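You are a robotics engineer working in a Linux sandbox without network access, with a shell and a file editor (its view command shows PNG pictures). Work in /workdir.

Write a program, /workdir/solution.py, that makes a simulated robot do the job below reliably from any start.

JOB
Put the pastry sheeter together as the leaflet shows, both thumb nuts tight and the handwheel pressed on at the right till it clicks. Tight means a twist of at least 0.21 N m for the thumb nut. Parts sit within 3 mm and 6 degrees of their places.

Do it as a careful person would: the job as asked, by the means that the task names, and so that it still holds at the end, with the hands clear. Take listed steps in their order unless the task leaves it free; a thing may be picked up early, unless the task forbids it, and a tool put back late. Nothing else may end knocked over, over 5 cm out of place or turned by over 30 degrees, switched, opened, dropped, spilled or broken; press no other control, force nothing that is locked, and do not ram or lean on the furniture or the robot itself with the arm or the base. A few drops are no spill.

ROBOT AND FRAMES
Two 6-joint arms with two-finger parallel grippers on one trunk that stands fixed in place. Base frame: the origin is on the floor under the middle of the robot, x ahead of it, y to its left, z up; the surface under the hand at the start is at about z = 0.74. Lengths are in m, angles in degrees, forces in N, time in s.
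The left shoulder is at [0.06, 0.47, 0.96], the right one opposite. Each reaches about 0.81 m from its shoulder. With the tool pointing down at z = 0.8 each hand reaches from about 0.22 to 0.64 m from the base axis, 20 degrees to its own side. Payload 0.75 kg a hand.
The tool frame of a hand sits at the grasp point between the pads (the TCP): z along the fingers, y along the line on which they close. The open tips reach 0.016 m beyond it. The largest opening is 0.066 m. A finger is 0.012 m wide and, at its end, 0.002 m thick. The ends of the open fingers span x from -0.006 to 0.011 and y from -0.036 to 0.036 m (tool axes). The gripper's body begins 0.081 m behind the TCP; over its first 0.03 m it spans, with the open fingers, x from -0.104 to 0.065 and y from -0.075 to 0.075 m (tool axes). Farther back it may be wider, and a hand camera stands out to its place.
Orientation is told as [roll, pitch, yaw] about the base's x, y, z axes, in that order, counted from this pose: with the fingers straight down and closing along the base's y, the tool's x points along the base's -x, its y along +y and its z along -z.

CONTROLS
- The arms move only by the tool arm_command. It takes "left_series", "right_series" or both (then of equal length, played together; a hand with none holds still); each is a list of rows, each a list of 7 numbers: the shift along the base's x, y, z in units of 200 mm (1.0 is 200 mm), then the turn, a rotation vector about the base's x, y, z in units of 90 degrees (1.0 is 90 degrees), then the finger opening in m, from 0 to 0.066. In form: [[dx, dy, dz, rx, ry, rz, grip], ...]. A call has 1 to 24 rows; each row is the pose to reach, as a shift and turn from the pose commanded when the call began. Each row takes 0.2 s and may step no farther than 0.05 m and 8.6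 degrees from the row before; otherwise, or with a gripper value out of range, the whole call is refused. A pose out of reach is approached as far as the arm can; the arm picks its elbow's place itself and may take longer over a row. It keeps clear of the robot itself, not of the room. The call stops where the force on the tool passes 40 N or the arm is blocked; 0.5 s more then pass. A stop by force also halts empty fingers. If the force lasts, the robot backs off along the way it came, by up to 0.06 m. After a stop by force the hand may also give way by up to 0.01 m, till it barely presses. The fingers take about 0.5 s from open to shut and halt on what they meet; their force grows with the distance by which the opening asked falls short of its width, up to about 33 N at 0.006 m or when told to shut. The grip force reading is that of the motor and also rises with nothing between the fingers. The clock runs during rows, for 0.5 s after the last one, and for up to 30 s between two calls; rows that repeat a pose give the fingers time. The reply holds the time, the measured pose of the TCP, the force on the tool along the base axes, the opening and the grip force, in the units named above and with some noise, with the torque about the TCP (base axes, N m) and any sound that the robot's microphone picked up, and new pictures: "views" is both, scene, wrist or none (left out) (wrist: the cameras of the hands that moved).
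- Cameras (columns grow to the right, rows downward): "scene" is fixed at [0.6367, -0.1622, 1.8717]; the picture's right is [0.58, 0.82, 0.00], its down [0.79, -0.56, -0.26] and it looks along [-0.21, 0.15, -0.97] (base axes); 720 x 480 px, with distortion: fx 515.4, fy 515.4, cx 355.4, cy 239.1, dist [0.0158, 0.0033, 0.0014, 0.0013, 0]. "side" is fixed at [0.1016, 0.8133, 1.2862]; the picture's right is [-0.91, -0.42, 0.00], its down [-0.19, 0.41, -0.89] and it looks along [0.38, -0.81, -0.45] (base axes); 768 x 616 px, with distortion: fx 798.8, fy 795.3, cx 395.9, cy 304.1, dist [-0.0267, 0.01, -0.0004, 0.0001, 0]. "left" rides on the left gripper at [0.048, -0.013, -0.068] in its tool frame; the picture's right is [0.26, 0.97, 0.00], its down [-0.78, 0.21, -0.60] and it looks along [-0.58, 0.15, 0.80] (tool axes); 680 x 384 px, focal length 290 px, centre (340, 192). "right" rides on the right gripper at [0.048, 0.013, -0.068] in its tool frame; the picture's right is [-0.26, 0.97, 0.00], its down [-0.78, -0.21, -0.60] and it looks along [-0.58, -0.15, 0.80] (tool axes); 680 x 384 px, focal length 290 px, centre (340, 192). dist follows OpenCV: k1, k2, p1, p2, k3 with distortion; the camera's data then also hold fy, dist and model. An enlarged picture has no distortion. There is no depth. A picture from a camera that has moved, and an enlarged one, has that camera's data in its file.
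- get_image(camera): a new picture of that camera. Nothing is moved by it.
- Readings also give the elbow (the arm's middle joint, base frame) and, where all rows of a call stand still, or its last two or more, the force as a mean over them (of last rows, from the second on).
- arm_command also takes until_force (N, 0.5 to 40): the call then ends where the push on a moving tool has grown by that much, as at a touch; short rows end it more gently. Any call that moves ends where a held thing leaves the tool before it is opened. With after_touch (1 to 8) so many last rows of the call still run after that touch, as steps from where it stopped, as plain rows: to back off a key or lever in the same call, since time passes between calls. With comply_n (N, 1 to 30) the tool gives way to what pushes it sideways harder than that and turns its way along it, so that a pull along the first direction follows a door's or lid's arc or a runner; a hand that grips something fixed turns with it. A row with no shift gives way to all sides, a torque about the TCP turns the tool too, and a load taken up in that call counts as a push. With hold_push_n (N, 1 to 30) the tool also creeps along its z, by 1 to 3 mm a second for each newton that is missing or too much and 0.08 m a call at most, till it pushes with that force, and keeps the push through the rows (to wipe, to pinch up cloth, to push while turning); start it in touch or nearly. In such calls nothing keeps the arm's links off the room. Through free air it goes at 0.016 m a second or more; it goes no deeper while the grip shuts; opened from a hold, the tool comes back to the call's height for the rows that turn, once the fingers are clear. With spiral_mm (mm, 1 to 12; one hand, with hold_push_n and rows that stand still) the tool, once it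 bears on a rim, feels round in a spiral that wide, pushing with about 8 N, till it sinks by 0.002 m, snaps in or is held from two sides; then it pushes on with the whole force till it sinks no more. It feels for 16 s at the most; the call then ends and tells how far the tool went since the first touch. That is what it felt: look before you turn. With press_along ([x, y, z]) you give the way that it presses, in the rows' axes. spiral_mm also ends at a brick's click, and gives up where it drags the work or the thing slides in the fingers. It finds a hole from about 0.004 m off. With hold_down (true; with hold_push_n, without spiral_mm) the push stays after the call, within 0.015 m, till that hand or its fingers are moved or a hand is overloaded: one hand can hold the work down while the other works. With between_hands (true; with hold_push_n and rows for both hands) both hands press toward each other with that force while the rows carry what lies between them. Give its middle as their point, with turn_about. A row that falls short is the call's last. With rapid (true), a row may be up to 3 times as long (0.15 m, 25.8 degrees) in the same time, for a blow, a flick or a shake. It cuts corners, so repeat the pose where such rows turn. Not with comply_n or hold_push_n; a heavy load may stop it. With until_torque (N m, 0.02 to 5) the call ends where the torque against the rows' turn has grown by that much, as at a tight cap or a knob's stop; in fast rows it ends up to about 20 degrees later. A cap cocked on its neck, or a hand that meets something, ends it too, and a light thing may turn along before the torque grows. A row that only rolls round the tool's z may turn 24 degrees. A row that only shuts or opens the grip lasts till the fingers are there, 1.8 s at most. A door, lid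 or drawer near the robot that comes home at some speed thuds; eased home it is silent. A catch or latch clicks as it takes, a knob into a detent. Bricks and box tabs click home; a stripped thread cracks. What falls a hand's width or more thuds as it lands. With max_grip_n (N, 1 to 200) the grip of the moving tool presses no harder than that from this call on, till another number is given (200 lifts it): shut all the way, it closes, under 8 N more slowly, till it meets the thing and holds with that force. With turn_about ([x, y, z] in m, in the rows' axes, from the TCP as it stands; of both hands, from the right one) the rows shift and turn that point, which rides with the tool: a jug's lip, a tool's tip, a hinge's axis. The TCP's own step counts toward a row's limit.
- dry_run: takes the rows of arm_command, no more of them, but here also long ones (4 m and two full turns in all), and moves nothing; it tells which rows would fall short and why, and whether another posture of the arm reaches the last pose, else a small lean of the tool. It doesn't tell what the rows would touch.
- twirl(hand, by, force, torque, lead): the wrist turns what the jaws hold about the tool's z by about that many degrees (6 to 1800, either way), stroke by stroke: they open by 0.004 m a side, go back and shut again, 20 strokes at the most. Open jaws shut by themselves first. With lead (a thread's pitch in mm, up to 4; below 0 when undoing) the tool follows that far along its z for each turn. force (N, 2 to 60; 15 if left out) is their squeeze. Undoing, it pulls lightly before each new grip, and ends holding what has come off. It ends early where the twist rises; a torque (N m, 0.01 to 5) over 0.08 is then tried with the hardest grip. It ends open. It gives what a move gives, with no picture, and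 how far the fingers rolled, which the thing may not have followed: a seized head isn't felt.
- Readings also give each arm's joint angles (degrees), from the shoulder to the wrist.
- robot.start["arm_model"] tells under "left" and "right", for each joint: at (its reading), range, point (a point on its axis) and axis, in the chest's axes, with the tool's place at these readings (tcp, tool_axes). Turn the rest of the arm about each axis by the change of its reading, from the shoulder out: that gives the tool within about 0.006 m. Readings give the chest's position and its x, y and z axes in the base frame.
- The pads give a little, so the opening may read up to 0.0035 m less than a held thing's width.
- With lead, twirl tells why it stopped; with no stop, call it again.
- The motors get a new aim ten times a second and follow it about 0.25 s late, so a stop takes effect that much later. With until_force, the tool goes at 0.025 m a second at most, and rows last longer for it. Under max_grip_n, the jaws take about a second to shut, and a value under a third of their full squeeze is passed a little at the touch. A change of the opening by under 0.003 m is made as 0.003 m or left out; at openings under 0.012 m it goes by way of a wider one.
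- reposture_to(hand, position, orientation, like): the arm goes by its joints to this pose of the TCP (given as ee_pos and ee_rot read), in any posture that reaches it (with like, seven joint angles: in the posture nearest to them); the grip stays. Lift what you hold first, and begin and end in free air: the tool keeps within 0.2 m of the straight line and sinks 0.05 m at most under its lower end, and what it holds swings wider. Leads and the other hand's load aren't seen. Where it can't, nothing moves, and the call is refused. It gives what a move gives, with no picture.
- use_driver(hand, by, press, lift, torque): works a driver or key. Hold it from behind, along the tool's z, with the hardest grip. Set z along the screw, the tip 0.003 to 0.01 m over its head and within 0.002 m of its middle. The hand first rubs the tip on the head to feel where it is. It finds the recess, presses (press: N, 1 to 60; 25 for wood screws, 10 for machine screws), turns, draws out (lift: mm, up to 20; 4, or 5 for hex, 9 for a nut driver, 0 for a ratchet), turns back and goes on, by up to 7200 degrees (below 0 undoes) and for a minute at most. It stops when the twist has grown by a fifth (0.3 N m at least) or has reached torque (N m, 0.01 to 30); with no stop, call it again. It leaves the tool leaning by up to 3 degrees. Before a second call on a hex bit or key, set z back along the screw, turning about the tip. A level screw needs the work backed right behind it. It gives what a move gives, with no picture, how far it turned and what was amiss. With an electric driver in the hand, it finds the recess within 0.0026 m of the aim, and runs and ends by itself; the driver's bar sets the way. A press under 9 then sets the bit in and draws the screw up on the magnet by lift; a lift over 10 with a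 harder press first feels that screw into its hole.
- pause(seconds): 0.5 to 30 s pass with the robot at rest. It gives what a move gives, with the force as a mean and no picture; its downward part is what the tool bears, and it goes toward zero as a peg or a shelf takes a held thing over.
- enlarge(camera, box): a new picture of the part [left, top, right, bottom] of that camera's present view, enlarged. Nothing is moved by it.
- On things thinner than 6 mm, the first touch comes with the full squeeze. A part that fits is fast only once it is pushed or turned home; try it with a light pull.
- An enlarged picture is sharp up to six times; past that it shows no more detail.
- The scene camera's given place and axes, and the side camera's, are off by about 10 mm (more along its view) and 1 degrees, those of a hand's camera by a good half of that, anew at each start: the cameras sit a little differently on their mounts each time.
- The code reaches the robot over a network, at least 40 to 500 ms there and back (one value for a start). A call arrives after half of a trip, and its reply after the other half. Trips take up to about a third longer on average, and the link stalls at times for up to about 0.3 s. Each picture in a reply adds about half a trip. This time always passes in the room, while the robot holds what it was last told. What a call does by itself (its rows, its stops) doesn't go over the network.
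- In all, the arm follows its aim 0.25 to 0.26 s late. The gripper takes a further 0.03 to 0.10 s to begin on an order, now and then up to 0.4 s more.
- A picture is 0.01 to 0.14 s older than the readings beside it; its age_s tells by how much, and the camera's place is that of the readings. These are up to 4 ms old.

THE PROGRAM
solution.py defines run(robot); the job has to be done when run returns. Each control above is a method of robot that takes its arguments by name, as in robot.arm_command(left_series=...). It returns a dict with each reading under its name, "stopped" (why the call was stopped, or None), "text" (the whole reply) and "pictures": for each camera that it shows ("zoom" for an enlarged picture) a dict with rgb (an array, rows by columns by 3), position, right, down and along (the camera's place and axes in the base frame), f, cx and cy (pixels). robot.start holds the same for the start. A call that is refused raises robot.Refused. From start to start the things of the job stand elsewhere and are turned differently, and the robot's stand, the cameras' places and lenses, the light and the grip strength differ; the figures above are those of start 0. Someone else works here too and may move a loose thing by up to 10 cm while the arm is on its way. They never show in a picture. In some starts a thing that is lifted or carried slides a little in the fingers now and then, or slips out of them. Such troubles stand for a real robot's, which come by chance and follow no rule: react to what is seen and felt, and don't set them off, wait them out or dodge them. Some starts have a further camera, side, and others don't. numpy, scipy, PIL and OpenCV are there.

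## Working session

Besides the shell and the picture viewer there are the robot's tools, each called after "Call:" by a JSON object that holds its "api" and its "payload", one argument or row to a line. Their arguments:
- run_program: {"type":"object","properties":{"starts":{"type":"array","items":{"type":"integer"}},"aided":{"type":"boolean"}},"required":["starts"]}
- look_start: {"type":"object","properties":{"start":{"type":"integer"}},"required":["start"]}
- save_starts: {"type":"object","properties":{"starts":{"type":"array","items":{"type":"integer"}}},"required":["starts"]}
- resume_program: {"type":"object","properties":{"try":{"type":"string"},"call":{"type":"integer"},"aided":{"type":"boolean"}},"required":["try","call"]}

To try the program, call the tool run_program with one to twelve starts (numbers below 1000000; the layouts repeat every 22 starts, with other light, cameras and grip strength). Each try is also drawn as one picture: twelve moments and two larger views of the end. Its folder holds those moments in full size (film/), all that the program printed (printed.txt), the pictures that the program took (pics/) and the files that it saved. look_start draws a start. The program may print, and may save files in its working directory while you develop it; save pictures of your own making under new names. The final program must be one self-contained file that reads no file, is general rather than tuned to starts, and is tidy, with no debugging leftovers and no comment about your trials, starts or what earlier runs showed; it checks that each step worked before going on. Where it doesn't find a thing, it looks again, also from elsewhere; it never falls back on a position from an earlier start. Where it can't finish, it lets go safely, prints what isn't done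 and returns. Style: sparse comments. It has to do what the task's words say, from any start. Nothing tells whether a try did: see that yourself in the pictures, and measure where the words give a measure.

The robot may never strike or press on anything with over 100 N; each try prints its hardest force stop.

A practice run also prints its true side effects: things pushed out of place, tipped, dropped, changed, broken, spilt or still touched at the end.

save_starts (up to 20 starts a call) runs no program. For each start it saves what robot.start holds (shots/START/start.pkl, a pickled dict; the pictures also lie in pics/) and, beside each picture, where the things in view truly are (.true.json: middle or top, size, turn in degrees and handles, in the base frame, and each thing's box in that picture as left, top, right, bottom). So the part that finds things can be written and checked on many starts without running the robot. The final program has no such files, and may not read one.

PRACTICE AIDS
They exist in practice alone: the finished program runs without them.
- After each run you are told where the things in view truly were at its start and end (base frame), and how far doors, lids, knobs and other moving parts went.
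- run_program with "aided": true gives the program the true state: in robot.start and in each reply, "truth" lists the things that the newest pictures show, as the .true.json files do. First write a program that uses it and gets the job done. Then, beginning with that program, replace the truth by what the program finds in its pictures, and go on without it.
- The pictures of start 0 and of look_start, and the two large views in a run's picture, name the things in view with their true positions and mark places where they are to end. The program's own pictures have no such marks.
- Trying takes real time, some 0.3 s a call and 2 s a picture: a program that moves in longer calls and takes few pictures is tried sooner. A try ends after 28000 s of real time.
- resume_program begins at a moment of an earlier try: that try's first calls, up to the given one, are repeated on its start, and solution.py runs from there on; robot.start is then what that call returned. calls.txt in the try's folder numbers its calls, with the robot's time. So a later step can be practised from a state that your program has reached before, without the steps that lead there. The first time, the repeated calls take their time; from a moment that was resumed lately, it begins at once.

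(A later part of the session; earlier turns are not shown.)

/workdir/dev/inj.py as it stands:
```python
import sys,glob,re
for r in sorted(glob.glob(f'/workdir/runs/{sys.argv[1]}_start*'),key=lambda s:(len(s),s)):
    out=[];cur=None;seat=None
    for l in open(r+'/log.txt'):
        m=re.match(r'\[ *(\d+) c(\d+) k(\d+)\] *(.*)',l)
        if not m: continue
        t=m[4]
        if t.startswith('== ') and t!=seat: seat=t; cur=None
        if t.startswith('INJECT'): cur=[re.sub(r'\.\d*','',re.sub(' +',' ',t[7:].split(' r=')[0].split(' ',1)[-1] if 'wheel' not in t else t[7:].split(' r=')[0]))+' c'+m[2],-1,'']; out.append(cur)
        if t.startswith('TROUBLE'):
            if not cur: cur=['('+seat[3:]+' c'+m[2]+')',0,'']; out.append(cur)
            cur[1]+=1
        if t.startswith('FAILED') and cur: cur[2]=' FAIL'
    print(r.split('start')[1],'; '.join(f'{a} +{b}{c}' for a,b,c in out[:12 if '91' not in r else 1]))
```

```bash
cd /workdir; cat src/85_plan.py; cat src/40_parts.py
```

```text
# ---------------------------------------------------------------- choosing grasps

HOVER, REGRASP = 0.045, 7.0
CRAMPED = [np.inf, 5, 1.2, 0.2, 0]


def backed_off(tools):
    """Tool poses drawn back from a grasp, half along the fingers and half upwards."""
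    tools = np.array(tools)
    tools[..., :3, 3] += HOVER * unit(Z - tools[..., :3, 2])
    return tools


def room(terrain, T, width):
    """How cramped the open hand is at T and on its way there, and the opening that suits."""
    out = backed_off(T)[:3, 3] - T[:3, 3]
    best, shut = (np.inf, 0), apply(T, hand_points(width)[:2 * len(FINGER_POINTS)])
    for spare, penalty in ((13 * MM, 0), (6 * MM, 0.7)):
        opening = min(width + spare, WIDE)
        if best[0] > penalty:
            hand = apply(T, hand_points(opening))
            level = terrain.clearance(np.vstack([hand, shut, hand[::2] + 0.25 * out, hand[1::2] + 0.6 * out]))
            if level and terrain.clearance(np.vstack([hand[-len(PALM_POINTS):], hand[::2] + out])) > 2:
                best = min(best, (CRAMPED[level] + penalty, opening))
    return best


def blindness(arm, kind, grasp):
    """How uncertain the hand's camera leaves the ends of a part that is held by this grasp."""
    if arm not in grasp.doubts:
        fingers = Body(finger_shape(grasp.width), inv(arm.model.mount), margin=2.5 * MM)
        shot = Shot(grasp.T @ arm.model.mount, [arm.view], [fingers])
        P, t = shot.visible(arm.view, Body(kind.shape, pose()), (), 3)
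        keep = arm.view.contains(arm.view.project(apply(inv(shot.T), P)), 15)
        sight = P[keep] - shot.T[:3, 3]
        g = unit(np.cross(t[keep], sight)) * arm.view.f / norm(sight, axis=1, keepdims=True)
        J = np.hstack([g, np.cross(P[keep], g)]) / 3
        covariance = np.linalg.inv(J.T @ J + gripped(pose(), grasp.T, 1))
        slopes = [lever(pose(), end)[:3] for end in kind.ends]
        grasp.doubts[arm] = np.sqrt(max(np.linalg.eigvalsh(A @ covariance @ A.T)[-1] for A in slopes))
    return grasp.doubts[arm]


class Station:
    """A pose of a part, and what it costs each arm to hold it there by each grasp.

    The costs leave out the obstacles until refine has been called."""

    def __init__(self, kind, T, grasps, arms, seat=None, askew=0.8):
        self.grasps, self.arms, self.seat, self.exact = grasps, arms, seat, False
        poses = T @ (seat.turns if seat else kind.twins)
        tools = poses[:, None] @ np.array([g.T for g in grasps])
        sideways = np.array([bool(seat) and abs(g.T[2, 1]) > 0.9 and kind.long for g in grasps])
        twin, self.index = np.nonzero((tools[..., 2, 2] < -0.25) & (np.abs(tools[..., 2, 1]) < askew) | sideways)
        tools = tools[twin, self.index]
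        floor = 0 if T[2, 3] > 0 and beyond_mat(T[:3, 3])[0] < -0.05 else BENCH
        above = (tools[:, 2, :3] @ HAND_CORNERS.T).min(1) + tools[:, 2, 3] > floor
        self.poses, self.tools, self.index = poses[twin[above]], tools[above], self.index[above]
        stops = [self.tools, backed_off(self.tools)]
        if seat:
            stops[1] = pose(-seat.way * (seat.gates[0] + 0.02)) @ self.tools
        self.strain = np.full((len(arms), len(self.tools)), np.inf)
        if len(self.tools):
            lean = (np.arccos(np.clip(-self.tools[:, 2, 2], -1, 1)) / (45 * DEG)) ** 2
            for i, arm in enumerate(arms):
                self.strain[i] = arm.postures(np.vstack(stops), kind.weight)[1].reshape(len(stops), -1).max(0)
            self.strain = self.strain * (1 if seat else 0.6) + 0.4 * lean + (seat.awkwardness(self.poses) if seat else 0)
        self.openings, self.releases = np.zeros((2, len(self.tools)))
        self._tabulate()

    def _tabulate(self):
        self.costs = np.full((len(self.arms), len(self.grasps)), np.inf)
        for costs, strain in zip(self.costs, self.strain):
            np.minimum.at(costs, self.index, strain)

    def refine(self, terrain, failures=()):
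        for arm, tool in failures:
            alike = np.abs(np.einsum('nij,ij->nj', self.tools[:, :3, 1:3], tool[:3, 1:3])).min(1)
            self.strain[self.arms.index(arm)] += 4 * alike ** 12
        rises = np.unique(np.array([0.1, 0.5, 1]) * self.seat.drop) if self.seat else [0]
        for k in np.flatnonzero(np.isfinite(self.strain).any(0)):
            best = np.inf
            for rise in rises:
                if best > 100 * rise:
                    T = moved(self.tools[k], -self.seat.way * rise) if rise else self.tools[k]
                    cost, opening = room(terrain, T, self.grasps[self.index[k]].width)
                    if cost + 100 * rise < best:
                        best, self.openings[k], self.releases[k] = cost + 100 * rise, opening, rise
            for strain, arm in zip(self.strain, self.arms):
                strain[k] += best if terrain.clearance(arm.forearm(self.tools[k])) == 4 else np.inf
                if self.seat and self.seat.kind.long and np.isfinite(strain[k]):
                    strain[k] += 0.7 * np.log(max(blindness(arm, self.seat.kind, self.grasps[self.index[k]]) / MM, 1)) ** 2
        self.exact = True
        self._tabulate()
        return self

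    def hold(self, arm, grasp):
        k = np.where(self.index == grasp, self.strain[arm], np.inf).argmin()
        return Hold(self.poses[k], self.tools[k], self.openings[k], self.releases[k], self.seat)


class Hold:
    """Where a part is taken or left, how wide the fingers open there, and how early they let go."""

    def __init__(self, T, tool, opening, release, seat):
        self.T, self.tool, self.opening, self.release, self.seat = T, tool, opening, release, seat


class Move:
    """The first leg of a route, along which a part is taken and left at holds in turn."""

    def __init__(self, arm, grasp, holds, cost):
        self.arm, self.grasp, self.holds, self.cost = arm, grasp, holds, cost
        self.start, self.end = holds[:2]


def set_down_poses(place, part, ignore, overturned):
    """Poses in which the part can be left in its holder or on free stretches of the mat, where both arms get near."""
    kind, cell = part.kind, 5
    yield from kind.racked
    free = Terrain(place.bodies(part, *ignore) + [LEAFLET] + place.reserved).heights[1, ::cell, ::cell] < 0
    spare = cv2.distanceTransform(free.astype(np.uint8), cv2.DIST_L2, 5) * cell * MM
    xy = (np.mgrid[:free.shape[0], :free.shape[1]].transpose(1, 2, 0) * cell + CORNER) * MM
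    inside = np.minimum(xy - np.array([MAT_X[0], MAT_Y[0]]) * MM, np.array([MAT_X[1], MAT_Y[1]]) * MM - xy).min(-1)
    spare[inside < (0.006 if kind.small else -0.02)] = 0
    far = np.array([norm(xy - arm.shoulder[:2], axis=-1) for arm in place.arms])
    rests = kind.rests[:3] if kind.small else kind.rests[:1]
    if overturned and kind.long and len(kind.twins) == 2:
        # Let go while it leans on one end, it falls on its feet.
        rests = rests + [kind.rest((0, 1, -0.4))]
    for heading in [h for rest in rests for h in kind.headings(rest, 12)]:
        foot = np.zeros((61, 61), np.uint8)
        foot[tuple(np.round(apply(heading, kind.skin)[:, :2] / (cell * MM)).astype(int).T + 30)] = 1
        gap = np.minimum(cv2.erode(spare, foot), 0.045)
        vacant = (gap > 0.009) & (inside > 0.02)
        for rating, count, apart in ((far.max(0) - 2 * gap, 7, 0.035), (np.abs(far - 0.5).min(0) - 3 * gap, 4, 0.12)):
            for _ in range(count):
                if vacant.any():
                    spot = xy[vacant][rating[vacant].argmin()]
                    vacant &= norm(xy - spot, axis=-1) > apart
                    yield pose([*spot, 0]) @ heading


def plan(place, part, seat, holder=None, ignore=()):
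    """The next move that brings the part towards its seat, by way of the mat if need be, or None.

    Without a seat the part is only put aside. With a holder it is in that arm's hand already."""
    kind, arms, terrain = part.kind, place.arms, place.terrain(part, *ignore)
    grasps = kind.grasps + ([Grasp(inv(holder.load.T), holder.width, 0)] if holder else [])
    grip, never = np.array([g.cost for g in grasps]), np.full((len(arms), len(grasps)), np.inf)
    goal = seat and Station(kind, seat.T, grasps, arms, seat).refine(terrain, seat.failures)
    if holder:
        start, first = None, never.copy()
        first[arms.index(holder), -1] = 0
    else:
        start = Station(kind, part.T, grasps, arms).refine(terrain, part.failures)
        first = start.costs + grip
    spots = []
    if np.isfinite(first).any() and (not goal or (first + goal.costs).min() > first.min() + (grip + goal.costs).min() + REGRASP):
        poses = set_down_poses(place, part, ignore, (holder.tool @ part.T if holder else part.T)[2, 2] < 0.5)
        spots = [Station(kind, T, grasps, arms, askew=0.2 if goal else 0.3) for T in poses]
    while True:
        tables = np.array([s.costs for s in spots] + [never])
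        to_go, lying = [goal.costs if goal else never], []
        for _ in range(3):
            lying.append((tables + grip + (to_go[-1] if goal else 0)).min((1, 2)) + REGRASP)
            to_go.append(np.minimum(to_go[-1], (tables + lying[-1][:, None, None]).min(0)))
        total = first + to_go[-1]
        if np.isinf(total.min()):
            return None
        arm, grasp = held = np.unravel_index(total.argmin(), total.shape)
        route = [(start, held)]
        for k in (2, 1, 0):
            if to_go[k + 1][held] < to_go[k][held]:
                spot = (tables[:, held[0], held[1]] + lying[k]).argmin()
                route.append((spots[spot], held))
                held = np.unravel_index((tables[spot] + grip + (to_go[k] if goal else 0)).argmin(), total.shape)
                route.append((spots[spot], held))
        if all(station.exact for station, _ in route[1:]):
            holds = [station and station.hold(*how) for station, how in route + [(goal, held)]]
            move = Move(arms[arm], grasps[grasp], holds, total.min())
            log(f' plan {seat.label if seat else kind.name + " aside"}: {move.arm.side} g{grasp} w{move.grasp.width/MM:.0f} cost {move.cost:.1f} via {len(route) // 2}', [round(float(s.costs[h]), 1) for s, h in route + [(goal, held)] if s], #DBG
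                'tilt', [round(np.degrees(np.arccos(-(h.T @ move.grasp.T)[2, 2]))) for h in (move.start, move.end) if h], #DBG
                f'open {move.end.opening/MM:.0f} rel {move.end.release/MM:.0f}', tell(move.end.T) if route[1:] else '') #DBG
            return move
        for spot, _ in route[1:]:
            if not spot.exact:
                spot.refine(terrain)


def make_room(place, part, seat, limit):
    """A loose part that bars a route cheaper than limit, and the move that puts it aside."""
    others = [p for p in place.parts if not p.seat and p is not part and p.kind.holder is None]
    wanted = plan(place, part, seat, ignore=others)
    if wanted:
        points = np.vstack([apply(h.tool, hand_points(h.opening)) for h in wanted.holds]
                           + [apply(h.T, part.kind.skin) for h in wanted.holds[1:-1:2]])
        others = [p for p in others if Terrain([p]).clearance(points[points[:, 2] > -5 * MM]) < 4]
        place.reserved = [Body(shape, T) for h in wanted.holds
                          for shape, T in ((part.shape, h.T), (PALM, h.tool), (finger_shape(WIDE), h.tool))]
        for other in others if wanted.cost + 3 * len(others) < limit else ():
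            if move := plan(place, other, None):
                return other, move
    place.reserved = []
    return None, None


def pressing_pose(place, wheel):
    """The arm and its tool pose that set the shut fingertips on the middle of the wheel most stiffly."""
    angles = np.array(list(itertools.product(range(-45, 46, 15), range(35, 81, 5), range(0, 360, 15))))
    tools = np.tile(np.eye(4), (len(angles), 1, 1))
    tools[:, :3, :3] = Rotation.from_euler('ZXZ', angles, True).as_matrix() @ DOWN
    tools[:, :3, 3] = apply(wheel.T, -8 * MM * Y) - tools[:, :3, :3] @ TIP
    terrain, hand, best = place.terrain(wheel), hand_points(0), (np.inf, None, None)
    for arm in place.arms:
        arm.fix = np.eye(4)
        costs = np.maximum(*(arm.postures(pose(y * Y) @ tools)[1] for y in (-0.05, 0.01))) + 4 * (1 - tools[:, 1, 2] ** 2)
        for k in np.argsort(costs):
            if costs[k] >= best[0]:
                break
            points = apply(tools[k], hand[hand[:, 2] < 8 * MM])
            level = min(terrain.clearance(points), (wheel.distance(points).min() > MARGINS).sum())
            if terrain.clearance(arm.forearm(tools[k])) == 4 and costs[k] + CRAMPED[level] < best[0]:
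                best = costs[k] + CRAMPED[level], arm, tools[k]
                log(' pressing', arm.side, angles[k], f'{costs[k]:.1f} level {level}') #DBG
    if best[1] is None:
        raise Trouble('no hand can press on the handwheel')
    return best[1:]


def widest_stroke(place, nut, seat):
    """The arm and its tool poses that turn a seated nut farthest clockwise, leaning least."""
    terrain, best = place.terrain(nut), (-np.inf, None, None)
    for arm, tilt in itertools.product(place.arms, range(-60, 66, 5)):
        arm.fix = np.eye(4)
        grasp = at(0, 0, 12.5, turn(Y * tilt * DEG) @ DOWN) @ at(-3, 0, -10)
        tools = np.array([seat.T @ inv(spin) @ grasp for spin in spins(Z, 48)] * 2)
        q, cost = arm.postures(tools)
        cost = np.maximum(cost, arm.postures(pose(0.03 * Z) @ tools)[1])
        for k in np.flatnonzero(cost[:48] < 4):
            if terrain.clearance(apply(tools[k], hand_points(0.042))) < 2 or terrain.clearance(arm.forearm(tools[k])) < 4:
                cost[k::48] = np.inf
        for first, count in itertools.product(range(48), range(8, 12)):
            run = slice(first, first + count)
            pace = np.abs(np.diff(q[run], axis=0)).max() / (7.5 * DEG)
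            if cost[run].max() < 4 and pace < 2.5:
                rating = 4 * np.log(count) - cost[run].max() - pace - (tilt / 40) ** 2 - (tilt < 0)
                best = max(best, (rating, arm, tools[run]), key=lambda b: b[0])
    if best[1] is None:
        raise Trouble(f'no hand can turn the {seat.label}')
    log(f' stroke {best[1].side} {best[0]:.1f} n {len(best[2])} tilt', round(np.degrees(np.arccos(-best[2][0][2, 2]))), 'cam up', best[2][0][2, 0] > 0) #DBG
    return best[1:]


# ---------------------------------------------------------------- the kit

SIDES = (-1, 1)
RESCUE = 8
BENCH = -15 * MM
MAT_X, MAT_Y = (-207, 138), (-428, 428)


def at(x, y, z, R=None):
    return pose(np.array([x, y, z]) * MM, R)


def spins(axis, count):
    return [pose(R=turn(axis * 2 * np.pi * k / count)) for k in range(count)]


def frame_shape():
    s = Shape().box((-85, 85), (-100, 100), (3, 15), 1.7)
    for i, j in itertools.product(SIDES, SIDES):
        s.lathe((62 * i, 78 * j, 0), Z, [(15, 7), (75.1, 7)])
        s.lathe((62 * i, 78 * j, 0), Z, [(75.1, 3.5), (84, 3.5), (87, 1.2)], rings=[0])
        s.prism(1, (78.1 * j, 91.9 * j), [(12.1 * i, 15), (29.9 * i, 15), (29.9 * i, 134.9),
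                                          (13.8 * i, 134.9), (12.1 * i, 131.7)])
        s.box((23.8 * i, 27.1 * i), (30.2 * j, 59.8 * j), (15, 20.7))
    for j in SIDES:
        s.box((-12.1, 12.1), (78.1 * j, 91.9 * j), (15, 40))
        s.lathe((-21 * j, 85 * j, 0), Z, [(134.9, 3.85), (153.6, 3.85), (155.1, 2.9)], rings=[0, 2])
        s.box((-33.4, -29.9), (73.1 * j, 80.5 * j), (90, 130))
        s.box((-42.3, -38.4), (73.1 * j, 84.4 * j), (90, 124))
        s.box((-38.4, -29.9), (80.5 * j, 84.4 * j), (90, 126))
        s.box((-38.4, -33.4), (73.1 * j, 80.5 * j), (90, 94))
    return s.done()


def holder_shape():
    s = Shape()
    for i, j in itertools.product(SIDES, SIDES):
        for x in (10, 90):
            s.solid(list(itertools.product((x + 6.5 * i, x + 10.5 * i), (287 + 83 * j, 293 + 83 * j), (0, 26))))
        s.solid(list(itertools.product((-170 + 2 * i, -170 + 6 * i), (55 * j - 6, 55 * j + 6), (0, 13))))
        s.solid(list(itertools.product((-168, -127), (-190 + 8 * j, -190 + 12 * j), (0, 15))))
        s.solid(list(itertools.product((-147.5 + 24 * i, -147.5 + 34 * i), (-198, -182), (0, 10))))
    for y in (-300, -375):
        s.solid(list(itertools.product((-163, -157), (y - 3, y + 3), (0, 9))))
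    s.solid(list(itertools.product((-100, -49), (205, 375), (0, 7.5))))
    return s.done()


def block_shape(height, notch=None):
    s = Shape(0.35)
    solid = notch or height
    for ends, w in (((-10.35, -7.5), 16.95), ((-7.5, 7.5), 11.5), ((7.5, 10.35), 16.95)):
        s.prism(1, ends, [(x * i, z) for i in SIDES for x, z in ((w - 1.7, 0), (w, 2.3), (w, solid))])
        for i in SIDES if notch else ():
            s.prism(1, ends, [(6.5 * i, notch), (w * i, notch), (w * i, height),
                              (8.35 * i, height), (6.5 * i, height - 3.1)])
    return s.done()


def roller_shape(spline):
    s = Shape().lathe((0, 0, 0), Y, [(-73.4, 16.8), (-71.5, 19), (71.5, 19), (73.4, 16.8)])
    for j in SIDES:
        s.lathe((0, 0, 0), Y * j, [(73.4, 5.95), (99.9, 5.95)])
    if spline:
        s.lathe((0, 0, 0), -Y, [(99.9, 4.2), (112, 4.2), (116, 2.5)], rings=[2])
    return s.done()


def table_shape():
    s = Shape().box((-27.9, 27.9), (-65.9, 65.9), (10, 12.5))
    for i in SIDES:
        s.box((-27.9, 27.9), (63.4 * i, 65.9 * i), (12.5, 23))
        s.box((24.6 * i, 27 * i), (-60.4, 60.4), (0, 10))
        s.box((-11.8, 11.8), (65.9 * i, 88.8 * i), (10, 12.5))
        s.ring((0, 78 * i, 12.5), Z, 4.3).ring((0, 78 * i, 10), Z, 4.6)
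    return s.done()


def pan_shape():
    s = Shape()
    s.solid(list(itertools.product((-19.3, 19.3), (-71.9, 71.9), (0, 2))))
    for i, (out, half, along) in itertools.product(SIDES, ((X, 22.3, 71.9 * Y), (Y, 74.9, 19.3 * X))):
        foot = np.outer(SIDES, along) + i * half * out
        rim, wall = foot + 15.9 * Z, 3 * i * out
        s.solid(np.vstack([foot, rim, foot - wall, rim - wall]))
        s.edge(*foot, -Z, i * out, 2.6)
        s.edge(*rim, Z, i * out, 0.9)
        s.edge(*rim - wall, Z, -i * out, 1.3)
    return s.done()


def bridge_shape():
    s = Shape().box((-30, 30), (-96, 96), (0, 5.8)).box((-7, 7), (-34.8, 34.8), (5.8, 27.7), 2.8)
    return s.ring((-21, 85, 5.8), Z, 4.55).ring((21, -85, 5.8), Z, 4.55).done()


def nut_shape():
    def core(*fineness):
        return Shape(*fineness).lathe((0, 0, 0), Z, [(0, 9), (5, 9)]).ring((0, 0, 18), Z, 4.35).ring((0, 0, 0), Z, 5.35)

    s = core(0.35, 0.45).lathe((0, 0, 0), Z, [(5.8, 14.15), (6.5, 14.8), (17.2, 14.8), (18, 14.15)], rings=[0, 3])
    teeth = core(0.3, 0.15).lathe((0, 0, 0), Z, [(5.5, 13.2), (6.5, 14.2), (17, 14.2), (18, 13.2)], [], False)
    rim = np.array(spins(Z, 48))[:, :3, 0] * np.resize([15, 14.2], (48, 1))
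    normals = unit(np.cross(rim - np.roll(rim, 1, 0), Z))
    for k, out in enumerate(normals):
        for z, face in ((5.5, -Z), (18, Z)):
            teeth.edge(*0.935 * rim[[k - 1, k]] + z * Z, face, unit(face + out))
            teeth.edge(*rim[[k - 1, k]] + z * Z - face, out, unit(face + out))
        if k % 2 == 0:
            teeth.edge(rim[k] + 9 * Z, rim[k] + 14 * Z, out, normals[k + 1])
    s.fine = teeth.done()
    return s.done()


def wheel_shape():
    s = Shape().lathe((0, 0, 0), Y, [(-7, 35), (-4, 38), (4, 38), (7, 35)])
    s.lathe((0, 0, 0), Y, [(7, 11), (15, 11)], rings=[1])
    s.lathe((31, 0, 0), Y, [(-32, 3.7), (-28, 5.8), (-20, 5.8), (-7, 3.5)], rings=[0])
    s.ring((0, 7, 0), Y, 29).ring((0, -7, 0), Y, 29).ring((0, -7.1, 0), Y, 11)
    return s.ring((0, 15, 0), Y, 5.95).done()


FRAME = Body(frame_shape(), pose(), 'frame')
MAT = Body(Shape(2).box(MAT_X, MAT_Y, (-15, 0), 2).done(), pose(), 'mat')
HOLDERS = Body(holder_shape(), pose(), 'holders', 1.5 * MM)
LEAFLET = Body(Shape().prism(1, (-340, 260), [(168, -15), (340, -15), (340, 225), (262, 225)]).done(), pose(), 'leaflet')
TRUNK = Shape().box((-50, 170), (-592, 592), (600, 822)).done()


class Kind:
    """A kind of part. twins leave it looking the same; downs are the ways it can lie."""

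    def __init__(self, name, colour, shape, twins, downs, holder=None, weight=0.4):
        self.name, self.colour, self.shape, self.twins = name, colour, shape, np.array(twins)
        self.holder, self.weight, self.fall = holder, weight, None
        self.skin = skin(shape.corners, 2.5 * MM)
        self.small, self.long = shape.radius < 0.035, shape.radius > 0.07
        self.ends = np.outer(SIDES, Y) * shape.high[:, 1].max() * self.long
        self.rests, self.grasps, self.racked = [self.rest(down) for down in downs], [], []

    def rest(self, down):
        R = swing(unit(down), -Z)
        return pose(-R @ self.shape.centre * [1, 1, 0] - (self.shape.vertices @ R.T)[:, 2].min() * Z, R)

    def attitudes(self):
        """Rests with every side down, some 20 degrees apart."""
        downs = [-Z]
        for down in unit(np.random.default_rng(0).normal(size=(1500, 3))):
            if (self.twins[:, :3, :3] @ down @ np.transpose(downs)).max() < np.cos(19 * DEG):
                downs.append(down)
        return [self.rest(down) for down in downs]

    def likeness(self, A, B):
        """The twin of pose A that is turned least from B, and that angle."""
        twins = A @ self.twins
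        cosines = (np.einsum('nij,ij->n', twins[:, :3, :3], B[:3, :3]) - 1) / 2
        return twins[cosines.argmax()], np.arccos(np.clip(cosines.max(), -1, 1))

    def headings(self, rest, count):
        """The rest turned about the vertical in count steps, without those that look the same."""
        poses = []
        for spin in spins(Z, count):
            if not poses or self.likeness(spin @ rest, poses[0])[1] > np.pi / count:
                poses.append(spin @ rest)
            else:
                break
        return poses

    def pinch(self, closing, width, places, tilts, depth=0.0, cost=0.0, down=-Z):
        """Adds grasps whose fingertips reach depth past one of the places. From short of it they feel for the ground."""
        for point, tilt, flip in itertools.product(places, tilts, SIDES):
            y, z = closing * flip, turn(closing * tilt * DEG) @ down
            x = np.cross(y, z)
            T = at(*(np.array(point) + (depth - 16) * z - 3 * x), np.column_stack([x, y, z]))
            points = hand_points((width + 5) * MM)
            if self.shape.distance(apply(T, np.vstack([points, points[::2] - 0.012 * Z]))).min() > 0.8 * MM:
                arm = np.array(point) * MM - self.shape.centre
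                droop = self.weight * abs(np.cross(arm, closing)[2]) / 0.06
                self.grasps.append(Grasp(T, width * MM, cost + 15 * norm(arm) + droop ** 2, depth < 0))
        return self


class Part(Body):
    def __init__(self, kind, T):
        super().__init__(kind.shape, T, kind.name)
        self.kind, self.seat, self.parting, self.failures, self.tries, self.score = kind, None, None, [], 0, 0

    @property
    def level(self):
        return np.abs(self.T[2, :3]).max() > np.cos(3 * DEG)


class Grasp:
    def __init__(self, T, width, cost, groping=False):
        self.T, self.width, self.cost, self.groping, self.doubts = T, width, cost, groping, {}


def make_kinds():
    around, leaning, halves = range(-180, 180, 15), range(-60, 61, 15), spins(Z, 2)
    kinds = []
    for name, colour, height, notch, levels in (('lower bearing', 'warm', 26.7, 14.3, (9,)),
                                                ('gap block', 'green', 41, 28.5, (13, 22)),
                                                ('top block', 'black', 26.8, None, (11, 17))):
        block = Kind(name, colour, block_shape(height, notch), halves, (-Z, Y, X, Z))
        block.pinch(Y, 20.7, [(x, 0, z) for x in (-5, 0, 5) for z in levels], around)
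        kinds.append(block.pinch(X, 33.9, [(0, 9, height * share) for share in (0.45, 0.7)], around, 3.5, cost=0.5))
    steel = Kind('steel roller', 'steel', roller_shape(True), spins(Y, 24), [-Z], at(10, 290, 22.6), 4.8)
    wood = Kind('wooden roller', 'warm', roller_shape(False),
                [a @ b for a in spins(Y, 24) for b in halves], [-Z], at(90, 290, 22.6), 3.2)
    for roller, ahead in ((steel, 12), (wood, 20)):
        places = [(0, y, 0) for y in (-ahead, 0, ahead)]
        kinds.append(roller.pinch(X, 37, places, leaning, 8).pinch(X, 37.5, places, leaning, 4, cost=1))
    table = Kind('dough table', 'steel', table_shape(), halves, (-Z, Z, X), weight=1.4)
    table.pinch(X, 55.5, [(0, y, 8) for y in (0, -20, -40)], around, 2)
    for tilt in range(-60, 61, 10):
        table.pinch(Y, 2.5, [(x, -64.65, 14 + 5.2 * abs(np.sin(tilt * DEG))) for x in (-20, 0, 20)],
                    [tilt], cost=1)
    pan = Kind('flour pan', 'warm', pan_shape(), halves, (-Z, Z, X))
    pan.pinch(X, 44.8, [(0, 0, 9), (0, -20, 9)], around, 2.5)
    pan.pinch(X, 44.8, [(0, -35, 12), (0, -50, 12)], leaning, 2.5, cost=0.5)
    pan.pinch(X, 2.6, [(21.1, y, 8) for y in (-20, 0, 20)] + [(21.1, y, 9.5) for y in (-42, 42)], leaning, cost=1)
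    pan.pinch(Y, 2.6, [(x, -73.5, 10) for x in (-8, 8)], (-45, 45), cost=RESCUE)
    guard = Kind('finger guard', 'warm', Shape().box((-1.55, 1.55), (-79.6, 79.6), (-22.5, 22.5), 0.5).done(),
                 [a @ b for a in spins(Y, 2) for b in halves], [X], at(-170, 0, 22.5))
    guard.pinch(X, 3.1, [(0, y, z) for y in (0, -12, -24, -36, -46) for z in (4, 10)], leaning)
    # The hand's camera has to see one end of the guard.
    guard.grasps = [g for g in guard.grasps if apply(inv(g.T), guard.ends - 0.01 * Z)[:, 0].max() < 0.037]
    guard.pinch(Z, 45, [(0, y, 0) for y in (0, 20, 40)], range(-45, 46, 15), -5, RESCUE, X).racked = [guard.holder]
    bridge = Kind('bridge plate', 'steel', bridge_shape(), halves, [-Z], at(-74.5, 290, 8.5), 3.2)
    bridge.pinch(X, 14, [(0, y, 13) for y in (0, -14)], leaning)
    nut = Kind('thumb nut', 'warm', nut_shape(), spins(Z, 24), (-Z, X, Z))
    nut.pinch(Y, 28.5, [(0, 0, 12)], range(-70, 71, 10), 3.5)
    nut.pinch(Y, 28.5, [(0, 0, 9)], range(-180, 180, 10), 3, cost=0.5)
    wheel = Kind('handwheel', 'warm', wheel_shape(), [pose()], [Y, (-0.38, -1, 0)], at(-147.6, -190, 38.2), 1.6)
    for tilt in around:
        wheel.pinch(Y, 14, [turn(Y * tilt * DEG) @ Z * 31], [tilt], 2)
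    for spin in spins(Y, 12)[:6]:
        wheel.pinch(spin[:3, 0], 11.6, [(31, -23, 0)], leaning, 5, RESCUE, Y)
        wheel.pinch(spin[:3, 0], 22, [(0, 12.5, 0)], leaning, 1.5, RESCUE, -Y)
    wheel.racked = [wheel.holder @ half @ spin for half in halves for spin in spins(Y, 12) if spin[2, 0] > -0.1]
    return {kind.name: kind for kind in kinds + [table, pan, guard, bridge, nut, wheel]}


class Seat:
    """A place in the sheeter.

    A part goes in along way, meets guides at the distances gates before the end and may slide
    the last drop. It halts short of the end if it then has to be screwed or pressed home.
    lean points to a guide that is taller than the one opposite. A part that goes in tilted is
    pushed by snug towards its low side."""

    def __init__(self, kind, label, T, gates, drop=0.0, short=0.0, way=-Z, turns=None, lean=0 * X, leeway=5, snug=0.0):
        self.kind, self.label, self.T, self.done, self.failures = kind, label, T, False, []
        self.gates, self.drop, self.short = np.atleast_1d(gates) * MM, drop * MM, short * MM
        self.way, self.lean, self.leeway, self.snug = way, lean * MM, leeway * DEG, snug * MM
        self.turns, self.screwed = kind.twins if turns is None else np.array(turns), short > 0 > way[2]
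        self.axle = unit(turn_vector(self.turns[2, :3, :3])) if len(self.turns) >= 24 else 0 * X

    def nearest(self, T):
        """The seated pose that is turned least from T."""
        home = self.kind.likeness(self.T, T)[0]
        if self.axle.any():
            home[:3, :3] = swing(T[:3, :3] @ self.axle, home[:3, :3] @ self.axle) @ T[:3, :3]
        return home

    def distance(self, T):
        """How far a part in pose T still has to go."""
        return (self.T[:3, 3] - T[:3, 3]) @ self.way

    def awkwardness(self, poses):
        """The cost of letting the part go in poses that lean away from the seat's."""
        axis = self.T[:3, :3].T @ self.way
        upright = self.kind.holder is None
        return upright * (np.arccos(np.minimum(poses[:, :3, :3] @ axis @ self.way, 1)) / self.leeway) ** 2


def make_seats(kinds):
    def pair(name, z, entry, drop):
        return [Seat(kinds[name], f'{side} {name}', at(0, 85 * j, z), entry, drop)
                for side, j in (('left', 1), ('right', -1))]

    def single(name, T, *rest, **more):
        return Seat(kinds[name], name, T, *rest, **more)

    def rocked(axis, pivot, angles):
        """Leaning poses from which a part falls into place."""
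        return [a @ moved(pose(), np.r_[0, 0, 0, axis * angle * DEG], np.array(pivot) * MM) @ b
                for angle in angles for a in spins(Z, 2 if angle else 1) for b in spins(Z, 2)]

    return [single('flour pan', at(0, 0, 15), (120, 6), 2.5, turns=rocked(Y, (22.4, 0, 1.5), (0, 7, 14, 21, 28)),
                   leeway=11, snug=2),
            *pair('lower bearing', 40, 95, 18),
            single('steel roller', at(0, 0, 60.3), 21.5, 6),
            *pair('gap block', 66.7, 68, 18),
            single('wooden roller', at(0, 0, 101.2), 21.5, 6),
            *pair('top block', 107.7, 27, 12),
            *(Seat(kinds['dough table'], f'{side} dough table', at(x, 0, 65.1), 12, 6,
                   turns=rocked(X, (0, -78, 11), (0, 6, 12))) for side, x in (('back', 62), ('front', -62))),
            single('finger guard', at(-35.9, 0, 116.5), 30, 17, lean=X),
            single('bridge plate', at(0, 0, 135), 20, 6),
            Seat(kinds['thumb nut'], 'left thumb nut', at(-21, 85, 140.8), 14.3, short=7.3),
            Seat(kinds['thumb nut'], 'right thumb nut', at(21, -85, 140.8), 14.3, short=7.3),
            single('handwheel', at(0, -114.5, 60.3), 16.5, 5, 1, Y, spins(Y, 24))]
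```

```bash
cd /workdir; cat src/05_dbg.py; head -30 src/00_math.py; cat dev/harness.py; cat dev/x_drop.py; grep -c '#DBG' src/*
```

```text
import pickle, time, os #DBG
np.set_printoptions(suppress=True, precision=2, linewidth=170) #DBG
UNITS = np.repeat([MM, DEG], 3) #DBG
DEV = {'on': False, 'n': 0, 't0': time.time(), 'robot': None} #DBG
def log(*a): #DBG
    if DEV['on']: #DBG
        with open('log.txt', 'a') as f: print(f"[{time.time()-DEV['t0']:4.0f} c{getattr(DEV['robot'],'calls',0)} k{DEV['n']}]", *a, file=f) #DBG
    elif DEV.get('echo'): print(*a) #DBG
def keep(tag, shot, bodies, others=()): #DBG
    if not DEV['on']: return #DBG
    os.makedirs('keep', exist_ok=True); DEV['n'] += 1 #DBG
    def pack(b): return (b.kind.name if hasattr(b, 'kind') else b.name, b.T.copy(), b.margin, b.shape.corners if b.name in ('fingers', 'load', 'palm', 'forearm') else None) #DBG
    views = [(cv2.imencode('.jpg', v.rgb[..., ::-1], [1, 97, cv2.IMWRITE_JPEG_SAMPLING_FACTOR, cv2.IMWRITE_JPEG_SAMPLING_FACTOR_444])[1], v.f, v.c) for v in shot.views] #DBG
    pickle.dump(dict(tag=tag, T=shot.T.copy(), views=views, riders=[pack(b) for b in shot.riders], bodies=[pack(b) for b in bodies], others=[pack(b) for b in others]), open(f"keep/{DEV['n']:03d}.pkl", 'wb')) #DBG
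def tell(T): return f"p={(T[:3,3]/MM).round(1)} r={(turn_vector(T[:3,:3])/DEG).round(1)}" #DBG
def checkpoint(job): #DBG
    if DEV['on']: save_state(job) #DBG
def moves(arm, before, path, aims, ways, free): #DBG
    if not DEV['on']: return #DBG
    with open('moves.pkl', 'ab') as f: pickle.dump(dict(call=DEV['robot'].calls, side=arm.side, before=before, path=path, aims=aims, ways=ways, free=free, q=arm.q, sag=arm.sag.copy(), band=arm.band.copy(), load=arm.load and arm.load.name, force=arm.reply[arm.side + '_contact_force'], miss=offset(arm.model.tool(arm.q), arm.model.tool(path[-1]))), f) #DBG
STOP_AT = () #DBG
class Halt(Exception): pass #DBG
def torques(arm): #DBG
    if not DEV['on'] or arm.reply['stopped']: return #DBG
    w = np.r_[arm.reply[arm.side + '_contact_force'], arm.reply[arm.side + '_moment']] #DBG
    load, arm.load = arm.load, None; own = arm.play(arm.q)[0] - arm.sag; arm.load = load #DBG
    with open('torques.pkl', 'ab') as f: pickle.dump(dict(call=DEV['robot'].calls, side=arm.side, aim=arm.aim, q=arm.q, own=own, tau=arm.chain.jacobian(arm.q)[1].T @ w, w=w, load=load and load.name), f) #DBG
"""Assembles the pastry sheeter.

Every part has a small CAD model whose edges are fitted to the pictures. The world
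frame sits on the mat under the middle of the sheeter: x away from the robot, y to
the left, z up. Lengths are in metres, but shapes are drawn in millimetres.
"""
import functools
import itertools

import cv2
import numpy as np
from scipy.optimize import least_squares
from scipy.spatial import ConvexHull
from scipy.spatial.transform import Rotation

MM = 1e-3
DEG = np.pi / 180
X, Y, Z = np.eye(3)
norm = np.linalg.norm


def unit(v):
    v = np.asarray(v, float)
    return v / np.maximum(norm(v, axis=-1, keepdims=True), 1e-12)


def turn(vector):
    return cv2.Rodrigues(np.asarray(vector, float))[0]


import traceback
class Rec:
    def __init__(self, robot):
        self.__dict__.update(r=robot, start=robot.start, Refused=robot.Refused, calls=0, last=robot.start)
    def __getattr__(self, name):
        f = getattr(self.r, name)
        def call(**k):
            self.calls += 1
            out = f(**k)
            if 'time' in out and 'left_ee_pos' in out: self.last = out
            if 'heard' in out.get('text', '') or out.get('stopped'):
                log('   !', name, out.get('stopped'), [l for l in out.get('text', '').split('\n') if 'heard' in l])
            return out
        return call
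def harness(body):
    def run(robot):
        cv2.setNumThreads(1)
        robot = Rec(robot); DEV.update(on=True, robot=robot)
        try: body(robot)
        except Exception:
            log(traceback.format_exc()); print(traceback.format_exc()[-500:])
        import resource; log('END cpu', round(time.process_time()), 'rss', resource.getrusage(0).ru_maxrss>>10)
    return run
ARM_STATE = ('q', 'aim', 'grip', 'sag', 'band', 'unsure', 'fix', 'width', 'opening')
def slim(start):
    s = {k: v for k, v in start.items() if k != 'pictures'}
    s['pictures'] = {n: {k: v for k, v in p.items() if k != 'rgb'} for n, p in start['pictures'].items()}
    return s
def save_state(job):
    r = DEV['robot']
    d = dict(start=slim(r.start), scene=job.scene, calls=r.calls, done=[s.done for s in job.seats],
             parts=[(p.name, p.T, job.seats.index(p.seat) if p.seat else None) for p in job.parts],
             arms=[dict({k: getattr(a, k) for k in ARM_STATE}, adrift=a.adrift, base0=a.model.base0, x=a.model.x, cov=a.model.covariance,
                        sightings=a.model.sightings, load=a.load and (a.load.name, a.load.T)) for a in job.arms])
    pickle.dump(d, open(f'ck_{r.calls}.pkl', 'wb')); log('checkpoint', r.calls)
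def restore(robot, run, call):
    import glob
    d = pickle.load(open(sorted(glob.glob(f'/workdir/runs/{run}*/ck_{call}.pkl'), key=len)[0], 'rb'))
    robot.start, robot.calls = d['start'], d['calls']
    for side in ('left', 'right'): robot.start['pictures'][side]['rgb'] = np.zeros((384, 680, 3), np.uint8)
    robot.start['pictures']['scene']['rgb'] = np.zeros((480, 720, 3), np.uint8)
    job = Job(robot); job.scene = d['scene']; job.arms = []
    for name, T, seat in d['parts']:
        p = Part(job.kinds[name], T); p.seat = None if seat is None else job.seats[seat]; job.parts.append(p)
    for i, s in enumerate(job.seats): s.done = d['done'][i] if 'done' in d else any(p.seat is s for p in job.parts)
    for side, s in zip(('left', 'right'), d['arms']):
        a = Arm(robot, side, s['base0']); job.arms.append(a)
        for k in ARM_STATE: setattr(a, k, s[k])
        a.model._use(s['x']); a.model.covariance, a.model.sightings = s['cov'], s['sightings']
        a.adrift = s.get('adrift', False); job.trunk = Body(TRUNK, a.model.base, 'trunk')
        a.load = s['load'] and Part(job.kinds[s['load'][0]], s['load'][1])
    return job
PATIENCE = 5
def run(robot):
    rng = np.random.default_rng(int(abs(robot.start['left_ee_pos'][0]) * 1e4))
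    state = dict(armed=False, done=set())
    pick0, send0, travel0 = Handling.pick, Arm.send, Arm.travel
    def drop(arm):
        state['armed'] = False
        log('INJECT', arm.load.name, tell(arm.tool @ arm.load.T))
        send0(arm, [arm.aim] * 4, [min(arm.width + 0.008, WIDE)] * 4)
        raise Trouble('injected drop')
    def pick(self, part, move):
        pick0(self, part, move)
        if part.name not in state['done']:
            state['done'].add(part.name)
            if rng.random() < CHANCE.get(part.name, 0.6):
                if rng.random() < 0.25: drop(move.arm)
                state['armed'] = True
    def travel(self, *a, **k):
        state['go'] = bool(self.load)
        try: travel0(self, *a, **k)
        finally: state['go'] = False
    def send(self, aims, grips, **k):
        if state['armed'] and state.get('go') and self.load:
            n = max(int(len(aims) * rng.uniform(0.05, 0.75)), 1)
            send0(self, aims[:n], grips[:n]); drop(self)
        send0(self, aims, grips, **k)
    Handling.pick, Arm.send, Arm.travel = pick, send, travel
    job = Job(robot); job.set_up(); job.find(*job.kinds.values()); checkpoint(job)
    for i, seat in enumerate(job.seats):
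        needs = {3: [1, 2], 4: [3], 5: [3], 6: [4, 5], 7: [6], 8: [6], 13: [12], 14: [12], 15: [3]}.get(i, [])
        if i in WHICH and all(job.seats[k].done for k in needs):
            try: job.fill(seat)
            except Trouble as t:
                print('FAILED', seat.label, t); log('FAILED', seat.label, t); job.stand_back()
    job.stand_back()
    print('undone', [s.label for i, s in enumerate(job.seats) if i in WHICH and not s.done])
run = harness(run)
src/00_math.py:0
src/05_dbg.py:27
src/10_shape.py:0
src/20_vision.py:0
src/30_kin.py:0
src/35_hand.py:0
src/40_parts.py:0
src/50_terrain.py:0
src/60_arm.py:7
src/70_find.py:0
src/80_cell.py:8
src/85_plan.py:5
src/88_handling.py:9
src/90_job.py:14
```

```bash
cd /workdir; python3 dev/inj.py 033 | cut -c1-220 | head -150
```

```text
90 roller p=[-113 14 203] c193 +0; roller p=[100 288 103] c305 +5 FAIL; guard p=[-168 3 65] c616 +1; plate p=[-55 288 127] c694 +5 FAIL; handwheel p=[-148 -189 77] c740 +0
91 pan p=[ 5 -223 132] c83 +5 FAIL
92 bearing p=[-128 279 78] c127 +0; block p=[-168 304 31] c277 +0; guard p=[-167 2 62] c521 +5 FAIL; (bridge plate c689) +1; handwheel p=[-115 -184 78] c813 +0
93 pan p=[ 20 -102 215] c84 +0; table p=[ 1 -298 47] c106 +0; roller p=[ 27 65 227] c243 +5 FAIL; guard p=[-109 22 135] c545 +1; plate p=[-33 33 408] c644 +5 FAIL
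94 bearing p=[-34 154 82] c132 +1; roller p=[ 7 290 57] c269 +0; block p=[-140 216 41] c315 +0; roller p=[ 88 289 64 ] c416 +0; block p=[-203 123 41] c459 +0; table p=[ 117 -116 139] c534 +0; guard p=[-165 3 81] c645 +5 
95 bearing p=[-149 380 38] c118 +1; roller p=[-15 185 193] c202 +0; (right gap block c318) +1; block p=[ 4 116 174 ] c399 +0; (back dough table c505) +1; table p=[ 48 -278 39] c520 +0; guard p=[-167 4 82] c603 +5 FAIL; p
98 (flour pan c107) +1; roller p=[ 43 157 192] c225 +0; roller p=[ 97 288 87] c333 +0; block p=[ -2 208 136] c381 +0; guard p=[-167 -7 84] c545 +5 FAIL; plate p=[-74 289 49] c639 +0; nut p=[ -51 -214 96] c699 +0; handwhe
101 roller p=[ 27 283 134 ] c171 +0; block p=[-11 104 190] c225 +0; roller p=[ 29 55 280] c320 +5 FAIL; (back dough table c408) +1; guard p=[-137 -13 111] c486 +5 FAIL; nut p=[-189 -332 57] c618 +1; handwheel p=[-144 -18
104 bearing p=[-144 428 51] c125 +2; (right lower bearing c169) +6 FAIL; table p=[ 37 -254 168] c208 +1; guard p=[-115 18 122] c326 +3; nut p=[ -3 -109 181] c483 +0
109 pan p=[-104 -428 41] c77 +0; bearing p=[-152 189 69] c137 +0; block p=[-107 139 206] c238 +0; (wooden roller c367) +3; table p=[ 121 -127 129] c493 +0; guard p=[-164 5 88] c572 +0; plate p=[-132 205 30] c629 +0; nut 
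```

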